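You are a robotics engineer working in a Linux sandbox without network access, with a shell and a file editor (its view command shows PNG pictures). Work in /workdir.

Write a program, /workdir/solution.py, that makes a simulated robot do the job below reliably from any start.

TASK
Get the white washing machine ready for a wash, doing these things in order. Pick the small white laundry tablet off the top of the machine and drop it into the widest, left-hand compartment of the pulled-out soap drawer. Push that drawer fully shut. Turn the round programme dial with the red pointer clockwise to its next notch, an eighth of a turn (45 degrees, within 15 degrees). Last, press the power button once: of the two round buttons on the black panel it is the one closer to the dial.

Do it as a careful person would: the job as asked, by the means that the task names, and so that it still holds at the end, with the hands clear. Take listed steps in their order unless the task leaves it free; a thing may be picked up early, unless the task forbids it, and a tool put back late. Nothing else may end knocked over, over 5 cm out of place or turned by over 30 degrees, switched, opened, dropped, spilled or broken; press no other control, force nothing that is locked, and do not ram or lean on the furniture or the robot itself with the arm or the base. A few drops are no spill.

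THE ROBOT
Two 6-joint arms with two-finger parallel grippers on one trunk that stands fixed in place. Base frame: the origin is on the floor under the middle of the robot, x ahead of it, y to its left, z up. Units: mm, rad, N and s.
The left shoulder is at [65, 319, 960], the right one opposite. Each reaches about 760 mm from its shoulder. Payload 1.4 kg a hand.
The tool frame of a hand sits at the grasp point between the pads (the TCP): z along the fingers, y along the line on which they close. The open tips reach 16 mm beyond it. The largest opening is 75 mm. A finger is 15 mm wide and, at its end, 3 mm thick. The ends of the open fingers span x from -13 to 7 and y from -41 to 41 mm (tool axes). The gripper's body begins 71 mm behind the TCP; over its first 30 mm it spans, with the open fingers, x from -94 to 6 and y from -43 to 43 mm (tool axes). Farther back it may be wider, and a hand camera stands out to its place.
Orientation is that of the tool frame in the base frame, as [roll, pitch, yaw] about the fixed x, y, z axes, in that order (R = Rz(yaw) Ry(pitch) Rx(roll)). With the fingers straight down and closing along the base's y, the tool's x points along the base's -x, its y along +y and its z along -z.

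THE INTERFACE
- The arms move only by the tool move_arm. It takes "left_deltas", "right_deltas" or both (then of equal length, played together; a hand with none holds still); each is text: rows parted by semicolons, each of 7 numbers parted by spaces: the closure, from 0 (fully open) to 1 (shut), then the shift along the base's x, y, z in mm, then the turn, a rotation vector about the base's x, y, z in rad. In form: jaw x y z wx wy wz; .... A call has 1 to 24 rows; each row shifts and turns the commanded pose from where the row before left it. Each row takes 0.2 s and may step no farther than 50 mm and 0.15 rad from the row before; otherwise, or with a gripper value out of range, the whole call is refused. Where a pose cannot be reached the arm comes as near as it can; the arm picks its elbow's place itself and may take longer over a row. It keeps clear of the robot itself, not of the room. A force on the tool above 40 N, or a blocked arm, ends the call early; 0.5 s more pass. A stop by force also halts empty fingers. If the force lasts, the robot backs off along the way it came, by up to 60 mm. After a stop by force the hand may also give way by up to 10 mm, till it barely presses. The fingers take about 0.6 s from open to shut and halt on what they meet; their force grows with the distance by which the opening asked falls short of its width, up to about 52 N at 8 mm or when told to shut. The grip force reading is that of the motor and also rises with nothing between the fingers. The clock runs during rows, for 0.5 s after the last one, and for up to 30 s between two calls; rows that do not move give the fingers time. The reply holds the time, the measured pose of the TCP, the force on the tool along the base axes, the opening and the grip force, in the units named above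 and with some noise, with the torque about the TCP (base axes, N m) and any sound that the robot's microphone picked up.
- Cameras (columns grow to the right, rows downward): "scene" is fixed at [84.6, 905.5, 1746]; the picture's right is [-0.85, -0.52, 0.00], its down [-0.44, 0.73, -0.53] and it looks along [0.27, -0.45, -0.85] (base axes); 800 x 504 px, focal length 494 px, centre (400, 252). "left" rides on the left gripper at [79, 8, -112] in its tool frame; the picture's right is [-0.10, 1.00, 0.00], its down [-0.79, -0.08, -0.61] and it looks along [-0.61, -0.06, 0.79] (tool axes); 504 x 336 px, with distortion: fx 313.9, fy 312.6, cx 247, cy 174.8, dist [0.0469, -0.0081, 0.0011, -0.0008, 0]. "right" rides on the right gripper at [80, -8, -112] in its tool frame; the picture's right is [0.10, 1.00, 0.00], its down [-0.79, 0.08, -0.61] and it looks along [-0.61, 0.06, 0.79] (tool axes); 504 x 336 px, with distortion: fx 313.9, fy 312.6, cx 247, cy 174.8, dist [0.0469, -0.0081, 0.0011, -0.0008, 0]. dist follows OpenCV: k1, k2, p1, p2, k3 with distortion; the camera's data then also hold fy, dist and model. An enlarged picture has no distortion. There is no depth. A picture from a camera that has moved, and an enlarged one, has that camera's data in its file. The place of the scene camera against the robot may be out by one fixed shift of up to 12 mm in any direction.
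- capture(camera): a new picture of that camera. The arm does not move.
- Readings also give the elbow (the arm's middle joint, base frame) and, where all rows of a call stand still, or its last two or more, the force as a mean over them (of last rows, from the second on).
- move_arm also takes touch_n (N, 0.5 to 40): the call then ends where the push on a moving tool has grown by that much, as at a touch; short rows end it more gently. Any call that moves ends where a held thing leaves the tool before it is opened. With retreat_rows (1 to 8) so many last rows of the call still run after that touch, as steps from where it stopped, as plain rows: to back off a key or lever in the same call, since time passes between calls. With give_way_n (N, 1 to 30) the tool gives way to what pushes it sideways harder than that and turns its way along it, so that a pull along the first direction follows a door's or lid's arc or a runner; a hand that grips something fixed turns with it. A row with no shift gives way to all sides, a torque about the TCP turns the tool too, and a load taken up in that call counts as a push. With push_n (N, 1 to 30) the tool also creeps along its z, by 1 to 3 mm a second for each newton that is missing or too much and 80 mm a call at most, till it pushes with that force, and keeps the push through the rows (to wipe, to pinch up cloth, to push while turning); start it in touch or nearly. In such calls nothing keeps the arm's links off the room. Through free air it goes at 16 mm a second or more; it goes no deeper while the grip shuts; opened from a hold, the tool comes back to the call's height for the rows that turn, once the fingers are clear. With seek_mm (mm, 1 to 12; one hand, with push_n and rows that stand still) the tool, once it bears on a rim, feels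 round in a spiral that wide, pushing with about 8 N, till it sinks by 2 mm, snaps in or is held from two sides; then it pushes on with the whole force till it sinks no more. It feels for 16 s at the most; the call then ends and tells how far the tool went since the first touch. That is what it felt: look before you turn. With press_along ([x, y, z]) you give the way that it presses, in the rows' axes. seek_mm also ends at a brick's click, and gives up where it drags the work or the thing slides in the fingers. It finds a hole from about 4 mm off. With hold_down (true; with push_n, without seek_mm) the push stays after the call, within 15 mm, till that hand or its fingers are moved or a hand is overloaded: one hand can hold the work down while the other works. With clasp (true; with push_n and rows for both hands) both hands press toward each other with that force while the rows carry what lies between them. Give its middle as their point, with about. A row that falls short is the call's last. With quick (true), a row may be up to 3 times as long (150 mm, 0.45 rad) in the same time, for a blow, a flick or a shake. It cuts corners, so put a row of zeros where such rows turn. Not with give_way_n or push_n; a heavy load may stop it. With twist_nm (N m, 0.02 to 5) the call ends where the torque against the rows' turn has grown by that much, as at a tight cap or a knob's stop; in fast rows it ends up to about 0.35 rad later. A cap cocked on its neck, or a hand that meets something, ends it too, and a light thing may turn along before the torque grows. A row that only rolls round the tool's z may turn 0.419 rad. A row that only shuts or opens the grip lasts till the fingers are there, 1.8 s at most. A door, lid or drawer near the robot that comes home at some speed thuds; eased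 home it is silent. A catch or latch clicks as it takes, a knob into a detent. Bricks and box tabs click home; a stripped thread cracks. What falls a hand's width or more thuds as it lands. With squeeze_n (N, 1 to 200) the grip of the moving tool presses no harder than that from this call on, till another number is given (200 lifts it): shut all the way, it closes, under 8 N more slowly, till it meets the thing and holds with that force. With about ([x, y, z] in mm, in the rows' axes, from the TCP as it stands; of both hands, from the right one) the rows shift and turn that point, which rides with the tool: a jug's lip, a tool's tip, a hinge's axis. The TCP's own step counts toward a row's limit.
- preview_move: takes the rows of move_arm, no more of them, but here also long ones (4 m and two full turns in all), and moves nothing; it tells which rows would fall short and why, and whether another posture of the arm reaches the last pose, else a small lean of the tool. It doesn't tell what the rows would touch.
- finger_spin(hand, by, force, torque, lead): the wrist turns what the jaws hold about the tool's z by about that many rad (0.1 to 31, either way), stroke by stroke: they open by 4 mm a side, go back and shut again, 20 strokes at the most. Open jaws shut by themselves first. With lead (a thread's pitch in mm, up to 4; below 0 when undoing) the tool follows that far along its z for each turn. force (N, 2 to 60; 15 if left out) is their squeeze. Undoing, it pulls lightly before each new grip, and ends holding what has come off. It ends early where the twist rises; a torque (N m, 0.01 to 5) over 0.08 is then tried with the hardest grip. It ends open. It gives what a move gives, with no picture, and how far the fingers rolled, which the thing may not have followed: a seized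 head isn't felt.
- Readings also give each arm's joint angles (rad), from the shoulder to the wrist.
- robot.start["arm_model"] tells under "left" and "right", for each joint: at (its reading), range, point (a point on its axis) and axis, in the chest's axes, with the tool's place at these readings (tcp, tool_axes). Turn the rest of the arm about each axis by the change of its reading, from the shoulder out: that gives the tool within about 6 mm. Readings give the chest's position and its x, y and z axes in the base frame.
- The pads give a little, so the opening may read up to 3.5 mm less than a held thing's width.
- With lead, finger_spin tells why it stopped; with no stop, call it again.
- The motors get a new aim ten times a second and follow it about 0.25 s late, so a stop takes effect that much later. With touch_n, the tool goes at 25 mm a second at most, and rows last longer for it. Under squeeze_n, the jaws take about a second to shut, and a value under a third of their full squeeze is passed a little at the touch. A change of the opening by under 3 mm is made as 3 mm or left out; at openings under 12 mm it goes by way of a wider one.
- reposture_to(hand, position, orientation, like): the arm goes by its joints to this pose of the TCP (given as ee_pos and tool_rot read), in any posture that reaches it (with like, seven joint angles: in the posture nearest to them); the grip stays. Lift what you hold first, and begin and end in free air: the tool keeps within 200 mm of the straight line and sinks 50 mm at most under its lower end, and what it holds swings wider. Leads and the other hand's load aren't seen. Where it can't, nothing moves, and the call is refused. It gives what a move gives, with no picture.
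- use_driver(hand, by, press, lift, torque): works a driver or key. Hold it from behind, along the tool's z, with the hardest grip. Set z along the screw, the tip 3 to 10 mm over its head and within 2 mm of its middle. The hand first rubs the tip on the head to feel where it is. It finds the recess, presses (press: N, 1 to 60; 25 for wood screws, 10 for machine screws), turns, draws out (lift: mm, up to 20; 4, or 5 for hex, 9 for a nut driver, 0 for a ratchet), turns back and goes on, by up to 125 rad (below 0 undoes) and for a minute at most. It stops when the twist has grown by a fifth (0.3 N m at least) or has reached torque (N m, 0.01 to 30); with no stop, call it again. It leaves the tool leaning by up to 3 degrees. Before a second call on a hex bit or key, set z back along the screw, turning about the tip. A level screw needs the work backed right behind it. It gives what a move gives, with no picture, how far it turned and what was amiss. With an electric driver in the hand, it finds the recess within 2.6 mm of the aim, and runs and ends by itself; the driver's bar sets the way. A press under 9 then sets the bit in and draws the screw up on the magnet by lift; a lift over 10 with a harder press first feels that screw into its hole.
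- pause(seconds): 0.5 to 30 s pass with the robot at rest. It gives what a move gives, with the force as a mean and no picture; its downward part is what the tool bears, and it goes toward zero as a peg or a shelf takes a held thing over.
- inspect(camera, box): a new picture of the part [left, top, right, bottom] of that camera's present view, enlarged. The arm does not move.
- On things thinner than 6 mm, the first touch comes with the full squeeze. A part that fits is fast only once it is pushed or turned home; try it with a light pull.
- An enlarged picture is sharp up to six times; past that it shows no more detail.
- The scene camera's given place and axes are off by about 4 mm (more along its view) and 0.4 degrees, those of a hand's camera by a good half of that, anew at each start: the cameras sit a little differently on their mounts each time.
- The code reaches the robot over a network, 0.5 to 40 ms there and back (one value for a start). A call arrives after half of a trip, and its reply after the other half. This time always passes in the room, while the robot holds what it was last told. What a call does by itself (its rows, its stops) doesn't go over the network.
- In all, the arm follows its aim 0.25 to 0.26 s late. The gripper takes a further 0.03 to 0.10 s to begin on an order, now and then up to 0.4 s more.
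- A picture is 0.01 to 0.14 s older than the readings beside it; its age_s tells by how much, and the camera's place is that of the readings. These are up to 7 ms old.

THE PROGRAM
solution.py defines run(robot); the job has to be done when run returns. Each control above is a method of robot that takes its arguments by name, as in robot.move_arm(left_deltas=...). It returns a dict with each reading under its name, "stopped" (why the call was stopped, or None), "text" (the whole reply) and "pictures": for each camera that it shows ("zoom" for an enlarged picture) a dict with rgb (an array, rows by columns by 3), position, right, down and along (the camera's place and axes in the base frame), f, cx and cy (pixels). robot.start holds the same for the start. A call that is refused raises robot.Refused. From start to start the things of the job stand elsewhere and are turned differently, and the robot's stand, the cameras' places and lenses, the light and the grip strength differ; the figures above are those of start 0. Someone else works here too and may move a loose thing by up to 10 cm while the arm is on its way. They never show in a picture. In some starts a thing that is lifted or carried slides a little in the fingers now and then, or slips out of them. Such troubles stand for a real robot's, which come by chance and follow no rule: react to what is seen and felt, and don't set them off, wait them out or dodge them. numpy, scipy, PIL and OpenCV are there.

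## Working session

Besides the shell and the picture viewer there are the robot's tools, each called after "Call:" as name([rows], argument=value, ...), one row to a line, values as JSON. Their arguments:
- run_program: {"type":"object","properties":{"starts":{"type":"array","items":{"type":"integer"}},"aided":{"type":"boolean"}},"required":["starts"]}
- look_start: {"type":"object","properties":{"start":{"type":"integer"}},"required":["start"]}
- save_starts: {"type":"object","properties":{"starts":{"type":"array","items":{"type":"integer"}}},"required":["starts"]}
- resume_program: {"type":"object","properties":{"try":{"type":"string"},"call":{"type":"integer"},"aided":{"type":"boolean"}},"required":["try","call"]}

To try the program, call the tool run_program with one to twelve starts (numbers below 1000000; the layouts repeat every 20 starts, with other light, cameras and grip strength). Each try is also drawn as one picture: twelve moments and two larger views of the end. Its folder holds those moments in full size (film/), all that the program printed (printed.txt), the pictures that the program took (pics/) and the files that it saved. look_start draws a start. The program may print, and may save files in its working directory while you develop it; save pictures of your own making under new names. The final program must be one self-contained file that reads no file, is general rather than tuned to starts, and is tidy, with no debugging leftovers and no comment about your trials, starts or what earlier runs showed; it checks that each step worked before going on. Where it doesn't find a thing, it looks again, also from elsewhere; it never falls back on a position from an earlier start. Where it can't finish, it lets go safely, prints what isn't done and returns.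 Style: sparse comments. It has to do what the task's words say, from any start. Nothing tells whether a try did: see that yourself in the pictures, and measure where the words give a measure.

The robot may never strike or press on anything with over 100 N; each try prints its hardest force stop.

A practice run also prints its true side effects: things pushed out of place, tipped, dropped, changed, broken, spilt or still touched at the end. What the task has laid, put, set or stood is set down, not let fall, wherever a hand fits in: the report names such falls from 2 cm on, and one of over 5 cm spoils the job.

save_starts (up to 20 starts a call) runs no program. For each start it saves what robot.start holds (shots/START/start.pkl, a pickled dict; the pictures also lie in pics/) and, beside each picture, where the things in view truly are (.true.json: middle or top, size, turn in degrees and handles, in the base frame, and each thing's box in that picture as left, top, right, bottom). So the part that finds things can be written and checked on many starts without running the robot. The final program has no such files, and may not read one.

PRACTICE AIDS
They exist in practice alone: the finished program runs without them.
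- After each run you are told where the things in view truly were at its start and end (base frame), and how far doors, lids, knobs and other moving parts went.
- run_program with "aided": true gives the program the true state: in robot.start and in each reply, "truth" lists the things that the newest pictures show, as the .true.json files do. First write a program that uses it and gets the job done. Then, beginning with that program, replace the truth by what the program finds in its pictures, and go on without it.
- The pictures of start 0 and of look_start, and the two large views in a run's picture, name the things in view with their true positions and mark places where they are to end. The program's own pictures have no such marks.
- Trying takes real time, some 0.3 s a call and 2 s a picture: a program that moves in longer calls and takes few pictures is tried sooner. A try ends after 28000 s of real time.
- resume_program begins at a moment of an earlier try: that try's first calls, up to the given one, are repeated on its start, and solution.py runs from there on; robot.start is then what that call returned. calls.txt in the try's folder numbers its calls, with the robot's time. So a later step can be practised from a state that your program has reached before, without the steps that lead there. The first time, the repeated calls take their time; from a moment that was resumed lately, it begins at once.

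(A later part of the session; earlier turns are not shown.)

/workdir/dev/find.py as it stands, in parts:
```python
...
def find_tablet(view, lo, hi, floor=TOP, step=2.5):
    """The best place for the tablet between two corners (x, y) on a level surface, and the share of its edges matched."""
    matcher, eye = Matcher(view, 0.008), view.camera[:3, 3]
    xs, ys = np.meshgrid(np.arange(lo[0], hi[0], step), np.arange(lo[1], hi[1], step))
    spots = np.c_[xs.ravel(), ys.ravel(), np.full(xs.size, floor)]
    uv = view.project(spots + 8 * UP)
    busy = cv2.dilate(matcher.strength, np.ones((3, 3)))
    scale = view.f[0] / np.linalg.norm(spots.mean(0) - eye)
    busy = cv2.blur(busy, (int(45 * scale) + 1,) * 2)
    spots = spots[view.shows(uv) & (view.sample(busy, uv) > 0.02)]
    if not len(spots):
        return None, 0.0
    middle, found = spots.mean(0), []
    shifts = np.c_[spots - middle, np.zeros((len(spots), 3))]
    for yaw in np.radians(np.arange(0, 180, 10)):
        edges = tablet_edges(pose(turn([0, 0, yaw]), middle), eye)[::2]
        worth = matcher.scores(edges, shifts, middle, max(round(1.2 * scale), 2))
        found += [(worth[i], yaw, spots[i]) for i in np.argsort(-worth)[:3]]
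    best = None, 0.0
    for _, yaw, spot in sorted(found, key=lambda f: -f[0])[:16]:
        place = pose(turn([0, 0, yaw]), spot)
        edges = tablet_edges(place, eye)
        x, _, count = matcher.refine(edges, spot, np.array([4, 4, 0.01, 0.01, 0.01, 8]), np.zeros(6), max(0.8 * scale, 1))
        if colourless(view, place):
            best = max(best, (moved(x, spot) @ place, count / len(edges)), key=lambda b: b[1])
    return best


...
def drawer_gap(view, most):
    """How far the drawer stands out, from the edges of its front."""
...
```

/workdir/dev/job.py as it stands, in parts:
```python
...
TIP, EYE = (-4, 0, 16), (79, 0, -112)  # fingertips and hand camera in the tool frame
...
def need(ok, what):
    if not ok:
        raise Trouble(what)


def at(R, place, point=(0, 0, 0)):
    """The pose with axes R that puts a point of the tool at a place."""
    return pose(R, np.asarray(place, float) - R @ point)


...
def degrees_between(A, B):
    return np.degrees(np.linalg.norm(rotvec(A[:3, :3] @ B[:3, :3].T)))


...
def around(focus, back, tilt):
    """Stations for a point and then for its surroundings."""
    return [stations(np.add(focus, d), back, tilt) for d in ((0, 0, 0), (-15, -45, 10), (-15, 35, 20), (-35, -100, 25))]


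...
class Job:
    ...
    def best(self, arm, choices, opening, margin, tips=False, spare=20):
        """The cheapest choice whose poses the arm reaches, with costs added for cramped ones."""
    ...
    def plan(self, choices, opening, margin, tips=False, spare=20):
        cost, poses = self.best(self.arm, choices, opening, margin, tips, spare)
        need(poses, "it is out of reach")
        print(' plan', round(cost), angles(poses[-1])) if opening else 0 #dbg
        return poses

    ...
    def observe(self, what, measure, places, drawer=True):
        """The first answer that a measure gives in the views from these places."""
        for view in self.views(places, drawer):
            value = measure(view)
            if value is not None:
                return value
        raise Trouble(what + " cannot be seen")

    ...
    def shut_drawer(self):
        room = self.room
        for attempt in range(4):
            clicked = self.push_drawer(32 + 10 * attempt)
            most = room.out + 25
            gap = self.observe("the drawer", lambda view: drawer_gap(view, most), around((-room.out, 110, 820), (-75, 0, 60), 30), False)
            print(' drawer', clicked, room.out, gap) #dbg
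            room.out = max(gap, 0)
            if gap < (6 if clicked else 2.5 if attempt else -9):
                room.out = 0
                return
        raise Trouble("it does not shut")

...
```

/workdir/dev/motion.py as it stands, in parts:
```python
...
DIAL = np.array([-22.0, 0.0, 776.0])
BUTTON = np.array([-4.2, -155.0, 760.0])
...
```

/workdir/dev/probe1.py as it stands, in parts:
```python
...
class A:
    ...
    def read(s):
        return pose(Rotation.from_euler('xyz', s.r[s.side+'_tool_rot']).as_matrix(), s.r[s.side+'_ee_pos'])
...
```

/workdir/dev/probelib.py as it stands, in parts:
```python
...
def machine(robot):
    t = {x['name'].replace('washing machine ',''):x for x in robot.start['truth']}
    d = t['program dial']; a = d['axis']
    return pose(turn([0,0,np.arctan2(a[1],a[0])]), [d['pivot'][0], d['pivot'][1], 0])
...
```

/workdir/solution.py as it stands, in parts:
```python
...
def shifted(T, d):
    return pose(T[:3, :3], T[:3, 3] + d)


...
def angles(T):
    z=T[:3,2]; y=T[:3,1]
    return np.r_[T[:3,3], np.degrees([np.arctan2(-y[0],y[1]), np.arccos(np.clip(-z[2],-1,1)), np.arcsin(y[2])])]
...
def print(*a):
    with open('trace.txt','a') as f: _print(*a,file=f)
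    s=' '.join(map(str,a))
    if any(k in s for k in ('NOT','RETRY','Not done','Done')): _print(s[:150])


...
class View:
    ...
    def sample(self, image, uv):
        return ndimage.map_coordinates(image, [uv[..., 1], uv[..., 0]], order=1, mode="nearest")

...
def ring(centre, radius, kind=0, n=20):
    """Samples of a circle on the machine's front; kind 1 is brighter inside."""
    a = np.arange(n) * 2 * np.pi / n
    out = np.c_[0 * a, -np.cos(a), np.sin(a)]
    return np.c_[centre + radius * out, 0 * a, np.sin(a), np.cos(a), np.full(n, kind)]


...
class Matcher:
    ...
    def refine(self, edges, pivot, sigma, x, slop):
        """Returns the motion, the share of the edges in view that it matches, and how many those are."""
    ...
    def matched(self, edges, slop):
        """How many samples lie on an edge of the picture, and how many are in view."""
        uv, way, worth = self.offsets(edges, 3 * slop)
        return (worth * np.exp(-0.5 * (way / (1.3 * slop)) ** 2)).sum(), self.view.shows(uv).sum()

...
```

Call:
run_program(starts=[44,42,56,59,54,57], aided=true)

```text
start 44: the program ran to its end; ended at 189 s after 145 calls; force stops 0; side effects: none; picture: runs/021_start44/film.png
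truly, at the start (base frame, mm): laundry tablet middle [748.0, -355.0, 858.0], turned 136.0 degrees; washing machine soap drawer inside top [616.0, -143.0, 741.0], turned -135.0 degrees; washing machine soap drawer middle [569.0, -158.0, 770.0], slid to 190.0 (shut 0.0, open 200.0); washing machine program dial middle [511.0, -355.0, 776.0], turned to 0.0 degrees (shut 0.0, open 315.0); washing machine power button middle [407.0, -471.0, 760.0], slid to -0.0 (shut 0.0, open 2.0); fridge freezer door middle [286.0, 454.0, 1238.0], turned to 0.0 degrees (shut 0.0, open 112.0); washing machine start button middle [333.0, -545.0, 760.0], slid to -0.0 (shut 0.0, open 2.0); round wooden board middle [569.0, -554.0, 858.0], turned -105.0 degrees
truly, at the end (base frame, mm): laundry tablet middle [766.0, -300.0, 749.0], turned 138.0 degrees; washing machine soap drawer inside top [751.0, -278.0, 741.0], turned -135.0 degrees; washing machine soap drawer middle [703.0, -292.0, 770.0], slid to 0.0 (shut 0.0, open 200.0); washing machine program dial middle [511.0, -355.0, 776.0], turned to 45.1 degrees (shut 0.0, open 315.0); washing machine power button middle [407.0, -471.0, 760.0], slid to -0.0 (shut 0.0, open 2.0); washing machine start button middle [333.0, -545.0, 760.0], slid to -0.0 (shut 0.0, open 2.0); fridge freezer door middle [286.0, 454.0, 1238.0], turned to 0.0 degrees (shut 0.0, open 112.0); kettle switch middle [85.0, -794.0, 837.0], turned to -0.0 degrees (shut 0.0, open 14.0); electric kettle middle [139.0, -832.0, 931.0], turned 145.0 degrees; round wooden board middle [569.0, -554.0, 858.0], turned -105.0 degrees
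truly, parts that move: washing machine soap drawer slides from 0 (shut) to 200 (open) mm: 190 at the start, -0 to 190 on the way, 0 at the end; washing machine program dial turns from 0 (shut) to 315 (open) degrees: 0 at the start, 0 to 45.1 on the way, 45.1 at the end; washing machine power button slides from 0 (shut) to 2 (open) mm: -0 at the start, -0 to 1 on the way, -0 at the end; fridge freezer door turns from 0 (shut) to 112 (open) degrees: 0 at the start, 0 to 0 on the way, 0 at the end; washing machine start button slides from 0 (shut) to 2 (open) mm: -0 at the start, -0 to -0 on the way, -0 at the end; washer water lever turns from 0 (shut) to 90 (open) degrees: 0 at the start, 0 to 0 on the way, 0 at the end; washing machine door turns from 0 (shut) to 130 (open) degrees: 0 at the start, 0 to 0 on the way, 0 at the end; kettle switch turns from 0 (shut) to 14 (open) degrees: -0 at the start, -0 to -0 on the way, -0 at the end
  look 3 0.72 26 by [ 0.  -1.5 -2.7] [-1.3  0.6 -0.2] at [133.4 151.2 893.   19.8  48.   -1.3] NOT FOUND
  look 5 0.76 24 by [-0.  -0.4 -1.8] [-0.4  1.  -0.1] at [152.9 169.7 868.1  23.9  51.6   0.3] NOT FOUND
Done: tablet in the drawer, drawer shut, dial turned one notch, power button pressed.

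start 42: the program ran to its end; ended at 179 s after 141 calls; force stops 1, the hardest at 40 N; side effects: none; picture: runs/021_start42/film.png
truly, at the start (base frame, mm): laundry tablet middle [683.0, -308.0, 858.0], turned -42.0 degrees; washing machine soap drawer inside top [652.0, -178.0, 741.0], turned -135.0 degrees; washing machine soap drawer middle [604.0, -193.0, 770.0], slid to 190.0 (shut 0.0, open 200.0); washing machine program dial middle [546.0, -391.0, 776.0], turned to 0.0 degrees (shut 0.0, open 315.0); washing machine power button middle [443.0, -506.0, 760.0], slid to -0.0 (shut 0.0, open 2.0); fridge freezer door middle [322.0, 418.0, 1238.0], turned to 0.0 degrees (shut 0.0, open 112.0); washing machine start button middle [368.0, -580.0, 760.0], slid to -0.0 (shut 0.0, open 2.0)
truly, at the end (base frame, mm): laundry tablet middle [781.0, -311.0, 749.0], turned -40.0 degrees; washing machine soap drawer inside top [786.0, -313.0, 741.0], turned -135.0 degrees; washing machine soap drawer middle [739.0, -328.0, 770.0], slid to 0.0 (shut 0.0, open 200.0); washing machine program dial middle [546.0, -391.0, 776.0], turned to 45.4 degrees (shut 0.0, open 315.0); washing machine power button middle [443.0, -506.0, 760.0], slid to -0.0 (shut 0.0, open 2.0); fridge freezer door middle [322.0, 418.0, 1238.0], turned to 0.0 degrees (shut 0.0, open 112.0); kettle switch middle [121.0, -830.0, 837.0], turned to -0.0 degrees (shut 0.0, open 14.0); washing machine start button middle [368.0, -580.0, 760.0], slid to -0.0 (shut 0.0, open 2.0); electric kettle middle [175.0, -868.0, 931.0], turned 145.0 degrees
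truly, parts that move: washing machine soap drawer slides from 0 (shut) to 200 (open) mm: 190 at the start, 0 to 190 on the way, 0 at the end; washing machine program dial turns from 0 (shut) to 315 (open) degrees: 0 at the start, 0 to 45.4 on the way, 45.4 at the end; washing machine power button slides from 0 (shut) to 2 (open) mm: -0 at the start, -0 to 1.3 on the way, -0 at the end; fridge freezer door turns from 0 (shut) to 112 (open) degrees: 0 at the start, 0 to 0 on the way, 0 at the end; washing machine start button slides from 0 (shut) to 2 (open) mm: -0 at the start, -0 to -0 on the way, -0 at the end; washing machine door turns from 0 (shut) to 130 (open) degrees: 0 at the start, 0 to 0 on the way, 0 at the end; kettle switch turns from 0 (shut) to 14 (open) degrees: -0 at the start, -0 to -0 on the way, -0 at the end
Done: tablet in the drawer, drawer shut, dial turned one notch, power button pressed.

start 56: the program ran to its end; ended at 181 s after 138 calls; force stops 0; side effects: none; picture: runs/021_start56/film.png
truly, at the start (base frame, mm): laundry tablet middle [775.0, -252.0, 858.0], turned -122.0 degrees; washing machine soap drawer inside top [687.0, -72.0, 741.0], turned -135.0 degrees; washing machine soap drawer middle [640.0, -87.0, 770.0], slid to 190.0 (shut 0.0, open 200.0); washing machine program dial middle [582.0, -285.0, 776.0], turned to 0.0 degrees (shut 0.0, open 315.0); washing machine power button middle [478.0, -400.0, 760.0], slid to -0.0 (shut 0.0, open 2.0); fridge freezer door middle [357.0, 524.0, 1238.0], turned to 0.0 degrees (shut 0.0, open 112.0); washing machine start button middle [404.0, -474.0, 760.0], slid to -0.0 (shut 0.0, open 2.0); round wooden board middle [640.0, -483.0, 858.0],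 turned -105.0 degrees
truly, at the end (base frame, mm): laundry tablet middle [823.0, -207.0, 749.0], turned -113.0 degrees; washing machine soap drawer middle [774.0, -222.0, 770.0], slid to 0.0 (shut 0.0, open 200.0); washing machine program dial middle [582.0, -285.0, 776.0], turned to 44.4 degrees (shut 0.0, open 315.0); washing machine power button middle [478.0, -400.0, 760.0], slid to -0.0 (shut 0.0, open 2.0); washing machine start button middle [404.0, -474.0, 760.0], slid to -0.0 (shut 0.0, open 2.0); fridge freezer door middle [357.0, 524.0, 1238.0], turned to 0.0 degrees (shut 0.0, open 112.0); kettle switch middle [156.0, -724.0, 837.0], turned to -0.0 degrees (shut 0.0, open 14.0); electric kettle middle [210.0, -761.0, 931.0], turned 145.0 degrees; round wooden board middle [640.0, -483.0, 858.0], turned -105.0 degrees
truly, parts that move: washing machine soap drawer slides from 0 (shut) to 200 (open) mm: 190 at the start, -0 to 190 on the way, 0 at the end; washing machine program dial turns from 0 (shut) to 315 (open) degrees: 0 at the start, 0 to 44.4 on the way, 44.4 at the end; washing machine power button slides from 0 (shut) to 2 (open) mm: -0 at the start, -0 to 0.9 on the way, -0 at the end; fridge freezer door turns from 0 (shut) to 112 (open) degrees: 0 at the start, 0 to 0 on the way, 0 at the end; washing machine start button slides from 0 (shut) to 2 (open) mm: -0 at the start, -0 to -0 on the way, -0 at the end; washing machine door turns from 0 (shut) to 130 (open) degrees: 0 at the start, 0 to 0 on the way, 0 at the end; kettle switch turns from 0 (shut) to 14 (open) degrees: -0 at the start, -0 to -0 on the way, -0 at the end
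Done: tablet in the drawer, drawer shut, dial turned one notch, power button pressed.

start 59: the program ran to its end; ended at 170 s after 116 calls; force stops 0; side effects: none; picture: runs/021_start59/film.png
truly, at the start (base frame, mm): laundry tablet middle [788.0, 304.0, 858.0], turned 118.0 degrees; washing machine soap drawer inside top [637.0, 334.0, 741.0], turned -90.0 degrees; washing machine soap drawer middle [614.0, 291.0, 770.0], slid to 190.0 (shut 0.0, open 200.0); washing machine program dial middle [713.0, 110.0, 776.0], turned to 0.0 degrees (shut 0.0, open 315.0); washing machine start button middle [721.0, -150.0, 760.0], slid to -0.0 (shut 0.0, open 2.0); kettle switch middle [722.0, -501.0, 837.0], turned to -0.0 degrees (shut 0.0, open 14.0); electric kettle middle [787.0, -490.0, 931.0], turned -170.0 degrees
truly, at the end (base frame, mm): washing machine soap drawer middle [804.0, 291.0, 770.0], slid to 0.0 (shut 0.0, open 200.0); washing machine program dial middle [713.0, 110.0, 776.0], turned to 44.3 degrees (shut 0.0, open 315.0); washing machine power button middle [721.0, -45.0, 760.0], slid to -0.0 (shut 0.0, open 2.0)
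truly, parts that move: washing machine soap drawer slides from 0 (shut) to 200 (open) mm: 190 at the start, -0 to 190 on the way, 0 at the end; washing machine program dial turns from 0 (shut) to 315 (open) degrees: 0 at the start, 0 to 44.3 on the way, 44.3 at the end; washing machine start button slides from 0 (shut) to 2 (open) mm: -0 at the start, -0 to -0 on the way, -0 at the end; kettle switch turns from 0 (shut) to 14 (open) degrees: -0 at the start, -0 to -0 on the way, -0 at the end; washing machine door turns from 0 (shut) to 130 (open) degrees: 0 at the start, 0 to 0 on the way, 0 at the end; washing machine power button slides from 0 (shut) to 2 (open) mm: -0 at the start, -0 to 2 on the way, -0 at the end
Done: tablet in the drawer, drawer shut, dial turned one notch, power button pressed.

start 54: the program ran to its end; ended at 165 s after 128 calls; force stops 0; side effects: none; picture: runs/021_start54/film.png
truly, at the start (base frame, mm): laundry tablet middle [354.0, 783.0, 858.0], turned 92.0 degrees; washing machine soap drawer inside top [179.0, 652.0, 741.0], turned -45.0 degrees; washing machine soap drawer middle [193.0, 604.0, 770.0], slid to 190.0 (shut 0.0, open 200.0); washing machine program dial middle [391.0, 546.0, 776.0], turned to 0.0 degrees (shut 0.0, open 315.0); washing machine power button middle [506.0, 442.0, 760.0], slid to -0.0 (shut 0.0, open 2.0)
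truly, at the end (base frame, mm): laundry tablet middle [343.0, 810.0, 749.0], turned 45.0 degrees; washing machine soap drawer middle [328.0, 739.0, 770.0], slid to 0.0 (shut 0.0, open 200.0); washing machine program dial middle [391.0, 546.0, 776.0], turned to 45.3 degrees (shut 0.0, open 315.0); washing machine power button middle [506.0, 442.0, 760.0], slid to -0.0 (shut 0.0, open 2.0)
truly, parts that move: washing machine soap drawer slides from 0 (shut) to 200 (open) mm: 190 at the start, -0 to 190 on the way, 0 at the end; washing machine program dial turns from 0 (shut) to 315 (open) degrees: 0 at the start, 0 to 45.3 on the way, 45.3 at the end; washing machine power button slides from 0 (shut) to 2 (open) mm: -0 at the start, -0 to 1.3 on the way, -0 at the end; washer water lever turns from 0 (shut) to 90 (open) degrees: 0 at the start, 0 to 0 on the way, 0 at the end; washing machine door turns from 0 (shut) to 130 (open) degrees: 0 at the start, 0 to 0 on the way, 0 at the end; washing machine start button slides from 0 (shut) to 2 (open) mm: -0 at the start, -0 to -0 on the way, -0 at the end
  look 3 0.8 20 by [-0.1 -1.8 -2. ] [-0.8 -0.5  0.3] at [116.7 179.3 900.   48.1  30.7  -0.9] NOT FOUND
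  look 5 0.84 17 by [ 0.1 -2.1 -2.8] [-1.  -0.6  0.1] at [124.5 187.6 865.6  48.1  30.5  -0.9] NOT FOUND
Done: tablet in the drawer, drawer shut, dial turned one notch, power button pressed.

start 57: the program ran to its end; ended at 173 s after 119 calls; force stops 0; side effects: none; picture: runs/021_start57/film.png
truly, at the start (base frame, mm): laundry tablet middle [750.0, 330.0, 858.0], turned 19.0 degrees; washing machine soap drawer middle [614.0, 291.0, 770.0], slid to 190.0 (shut 0.0, open 200.0); washing machine program dial middle [713.0, 110.0, 776.0], turned to 0.0 degrees (shut 0.0, open 315.0); washing machine start button middle [721.0, -150.0, 760.0], slid to -0.0 (shut 0.0, open 2.0); kettle switch middle [722.0, -501.0, 837.0], turned to -0.0 degrees (shut 0.0, open 14.0); electric kettle middle [787.0, -490.0, 931.0], turned -170.0 degrees
truly, at the end (base frame, mm): washing machine soap drawer middle [804.0, 291.0, 770.0], slid to 0.0 (shut 0.0, open 200.0); washing machine program dial middle [713.0, 110.0, 776.0], turned to 44.7 degrees (shut 0.0, open 315.0); washing machine power button middle [721.0, -45.0, 760.0], slid to -0.0 (shut 0.0, open 2.0)
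truly, parts that move: washing machine soap drawer slides from 0 (shut) to 200 (open) mm: 190 at the start, -0 to 190 on the way, 0 at the end; washing machine program dial turns from 0 (shut) to 315 (open) degrees: 0 at the start, 0 to 44.7 on the way, 44.7 at the end; washing machine start button slides from 0 (shut) to 2 (open) mm: -0 at the start, -0 to -0 on the way, -0 at the end; kettle switch turns from 0 (shut) to 14 (open) degrees: -0 at the start, -0 to -0 on the way, -0 at the end; washing machine door turns from 0 (shut) to 130 (open) degrees: 0 at the start, 0 to 0 on the way, 0 at the end; washing machine power button slides from 0 (shut) to 2 (open) mm: -0 at the start, -0 to 1 on the way, -0 at the end
Done: tablet in the drawer, drawer shut, dial turned one notch, power button pressed.
```

```bash
cd /workdir/dev; cat > mkfinal.sh <<'E'
cd /workdir/dev; cat kin.py motion.py vision.py find.py job.py | grep -v '#dbg$' > ../solution.py; python -m py_compile ../solution.py
E
python - <<'E'
s=open('job.py').read()
s=s.replace("""        cost, poses = self.best(self.arm, choices, opening, margin, tips, spare)
        need(poses, "it is out of reach")
        print(' plan', round(cost), angles(poses[-1])) if opening else 0 #dbg""","""        poses = self.best(self.arm, choices, opening, margin, tips, spare)[1]
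        need(poses, "it is out of reach")
        print(' plan', angles(poses[-1])) if opening else 0 #dbg""")
open('job.py','w').write(s)
E
sh mkfinal.sh; wc -l ../solution.py; python -m pyflakes ../solution.py 2>&1 | head; python -m pycodestyle --max-line-length=130 ../solution.py 2>&1 | head; awk 'length>120{print FILENAME": "FNR": "length}' ../solution.py; grep -n 'print\|dbg\|open(' ../solution.py; for f in $(grep -o 'def [a-z_]*' ../solution.py | cut -c5-); do c=$(grep -c "\b$f\b" ../solution.py); [ $c -lt 2 ] && echo unused $f; done; for f in $(grep -o '^[A-Z_, ]* =' ../solution.py | tr ',=' '  '); do c=$(grep -c "\b$f\b" ../solution.py); [ $c -lt 2 ] && echo unused $f; done; cd /workdir/runs; for d in 021_*; do echo $d; grep -m3 'search\|track' $d/trace.txt; done
```

```text
1216 ../solution.py
python3.13: No module named pyflakes
python3.13: No module named pycodestyle
../solution.py: 219: 124
../solution.py: 304: 121
../solution.py: 553: 124
../solution.py: 654: 122
../solution.py: 675: 122
../solution.py: 735: 126
../solution.py: 803: 127
../solution.py: 835: 124
../solution.py: 844: 121
../solution.py: 1132: 137
1210:            print(f"Not done ({trouble}):", ", ".join(name for name, _ in steps[i:]))
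1216:    print("Done: tablet in the drawer, drawer shut, dial turned one notch, power button pressed.")
unused run
021_start42
  search 0.79 [ 26.5 155.4 850.    3.7]
  track 0.95 [ 26.2 155.4 849.3   3. ]
  track 0.93 [ 28.9 155.5 847.4   2.7]
021_start44
  search 0.87 [153.6 168.7 850.    0.1]
  track 0.81 [154.  160.6 849.8   0.4]
  track 0.68 [162.  173.5 856.1  -0.3]
021_start54
  search 0.77 [128.4 193.1 850.   46.8]
  track 0.75 [127.9 193.2 849.3  46.7]
  track 0.8 [129.6 195.3 850.   47. ]
021_start56
  search 0.78 [ 99.6 160.7 850.  101.9]
  track 0.95 [101.3 159.1 850.3 101.9]
  track 0.89 [103.2 156.5 851.6 101.7]
021_start57
  search 0.84 [ 23.8 221.4 850.   19.6]
  track 0.91 [ 24.5 220.1 849.3  18.9]
  track 0.93 [ 23.4 215.  851.1  19.7]
021_start59
  search 0.92 [ 63.2 194.3 850.  117.8]
  track 0.95 [ 63.4 194.2 849.  117.7]
  track 0.85 [ 65.7 189.6 851.7 117.7]
```

View /workdir/runs/021_start44/film.png

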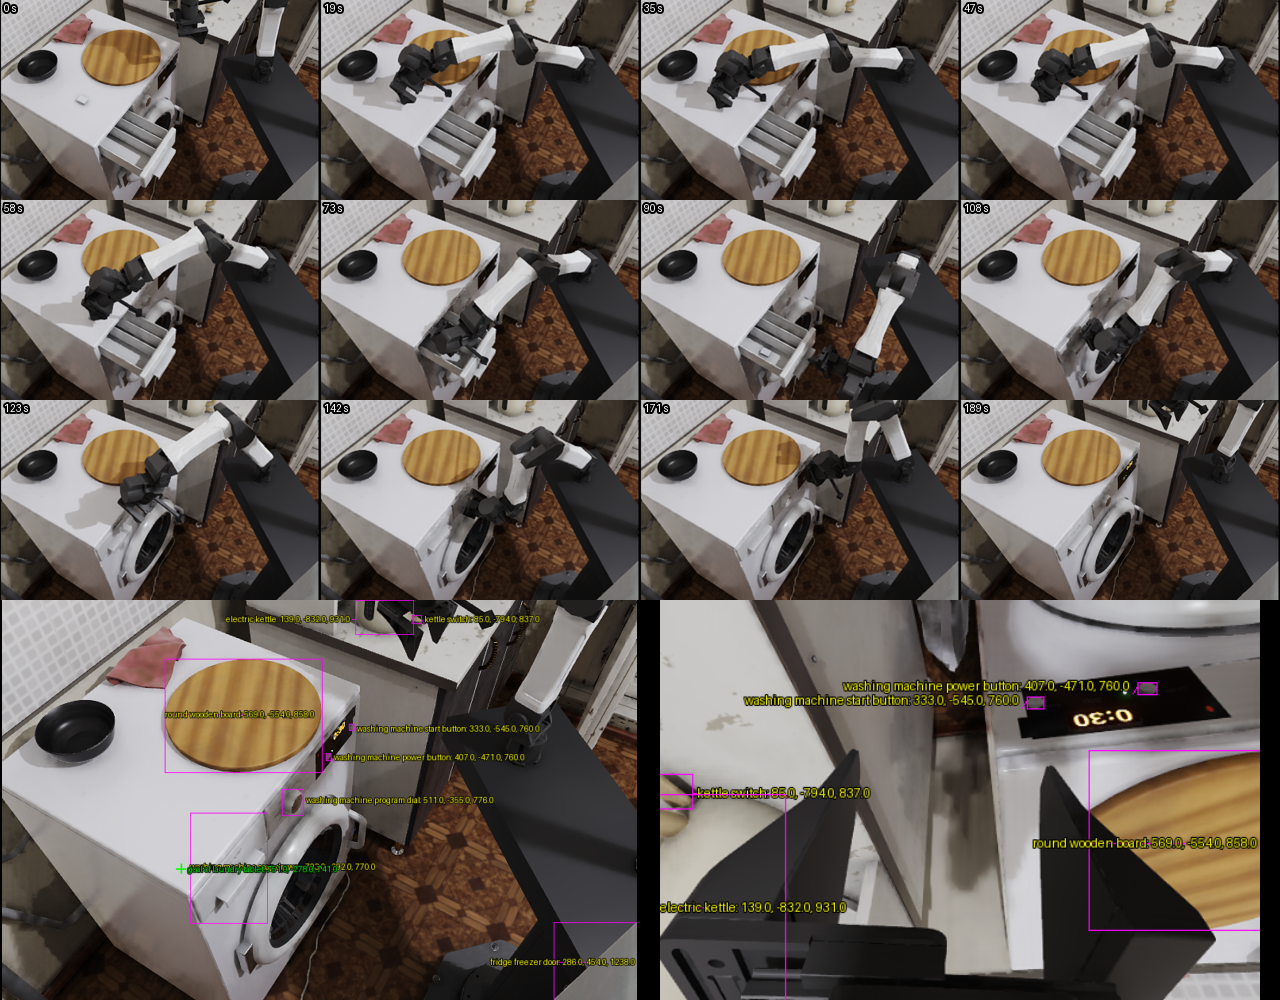

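```bash
cd /workdir/dev; for n in 219 304 553 654 675 735 803 835 844 1132; do sed -n ${n}p ../solution.py; done
```

```text
        self.force = self.room.machine[:3, :3].T @ reply.get(self.side + "_mean force", reply[self.side + "_contact_force"])
        """Aim ever deeper into the machine from a pose, until a click or the force limit; returns whether it clicked."""
             ring(DIAL, 20.3), ring(DIAL + (2, 0, 0), 24), ring(BUTTON, 8.6, 1, 24), ring(BUTTON - (0, 105, 0), 8.6, 1, 12)]
    """The best place for the tablet between two corners (x, y) on a level surface, and the share of its edges matched."""
        x, _, count = matcher.refine(edges, spot, np.array([4, 4, 0.01, 0.01, 0.01, 8]), np.zeros(6), max(0.8 * scale, 1))
    red, green, blue = (view.sample(cv2.GaussianBlur(view.rgb[..., i].astype(np.float32), (0, 0), 0.7), uv) for i in range(3))
            cost = 0.7 * min(skew, 100 - skew) + 0.4 * abs(tilt - 30) + 1.5 * max(tilt - 64, 0) + 0.15 * abs(yaw) + 3 * shallow
                    yield 0.5 * abs(yaw) + 0.4 * abs(tilt - 75) + 0.1 * (y - 185), [at(R, (x, y, 795), TIP) for x in depths]
                yield abs(tilt - 85) + 2 * abs(yaw) + 0.2 * abs(first + by / 3), [shifted(poses[0], (-40, 0, 0))] + poses
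            gap = self.observe("the drawer", lambda view: drawer_gap(view, most), around((-room.out, 110, 820), (-75, 0, 60), 30), False)
```

```bash
cd /workdir/dev; python - <<'E'
def rep(f,a,b):
    s=open(f).read(); assert s.count(a)==1,(f,a); open(f,'w').write(s.replace(a,b))
rep('motion.py','''        self.force = self.room.machine[:3, :3].T @ reply.get(self.side + "_mean force", reply[self.side + "_contact_force"])
''','''        force = reply.get(self.side + "_mean force", reply[self.side + "_contact_force"])
        self.force = self.room.machine[:3, :3].T @ force
''')
rep('motion.py','Aim ever deeper into the machine from a pose, until a click or the force limit; returns whether it clicked.','Aim ever deeper from a pose, until a click or the force limit; returns whether it clicked.')
rep('find.py','ring(DIAL + (2, 0, 0), 24), ring(BUTTON, 8.6, 1, 24), ring','ring(DIAL + (2, 0, 0), 24),\n             ring(BUTTON, 8.6, 1, 24), ring')
rep('find.py','The best place for the tablet between two corners (x, y) on a level surface, and the share of its edges matched.','The best place for the tablet between two corners of a level surface, and the share of its edges matched.')
rep('find.py','''        x, _, count = matcher.refine(edges, spot, np.array([4, 4, 0.01, 0.01, 0.01, 8]), np.zeros(6), max(0.8 * scale, 1))
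''','''        x, _, count = matcher.refine(edges, spot, sigma, np.zeros(6), max(0.8 * scale, 1))
''')
rep('find.py','''    best = None, 0.0
    for _, yaw, spot''','''    best, sigma = (None, 0.0), np.array([4, 4, 0.01, 0.01, 0.01, 8])
    for _, yaw, spot''')
rep('find.py','''    red, green, blue = (view.sample(cv2.GaussianBlur(view.rgb[..., i].astype(np.float32), (0, 0), 0.7), uv) for i in range(3))
''','''    soft = cv2.GaussianBlur(view.rgb.astype(np.float32), (0, 0), 0.7)
    red, green, blue = (view.sample(soft[..., i], uv) for i in range(3))
''')
rep('job.py','''            cost = 0.7 * min(skew, 100 - skew) + 0.4 * abs(tilt - 30) + 1.5 * max(tilt - 64, 0) + 0.15 * abs(yaw) + 3 * shallow
            cost += 0 if like is None else 0.7 * degrees_between(like, T)
''','''            cost = 0.7 * min(skew, 100 - skew) + 0.4 * abs(tilt - 30) + 1.5 * max(tilt - 64, 0) + 0.15 * abs(yaw)
            cost += 3 * shallow + (0 if like is None else 0.7 * degrees_between(like, T))
''')
rep('job.py','''                    yield 0.5 * abs(yaw) + 0.4 * abs(tilt - 75) + 0.1 * (y - 185), [at(R, (x, y, 795), TIP) for x in depths]
''','''                    cost = 0.5 * abs(yaw) + 0.4 * abs(tilt - 75) + 0.1 * (y - 185)
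                    yield cost, [at(R, (x, y, 795), TIP) for x in depths]
''')
rep('job.py','''                yield abs(tilt - 85) + 2 * abs(yaw) + 0.2 * abs(first + by / 3), [shifted(poses[0], (-40, 0, 0))] + poses
''','''                cost = abs(tilt - 85) + 2 * abs(yaw) + 0.2 * abs(first + by / 3)
                yield cost, [shifted(poses[0], (-40, 0, 0))] + poses
''')
rep('job.py','''            most = room.out + 25
            gap = self.observe("the drawer", lambda view: drawer_gap(view, most), around((-room.out, 110, 820), (-75, 0, 60), 30), False)
''','''            places = around((-room.out, 110, 820), (-75, 0, 60), 30)
            gap = self.observe("the drawer", lambda view: drawer_gap(view, room.out + 25), places, False)
''')
rep('job.py','''            if gap < (6 if clicked else 2.5 if attempt else -9):
''','''            if (gap < 6 if clicked else gap < 2.5 and attempt > 0):
''')
E
sed -i 's/if (gap < 6 if clicked else gap < 2.5 and attempt > 0):/if (clicked and gap < 6) or (attempt > 0 and gap < 2.5):/' job.py; sh mkfinal.sh; awk 'length>120{print FILENAME": "FNR": "length}' ../solution.py; grep -n 'gap < 6' ../solution.py; md5sum ../solution.py
```

```text
1139:            if (clicked and gap < 6) or (attempt > 0 and gap < 2.5):
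2498773ffb9e3689121d04bc2f560801  ../solution.py
```

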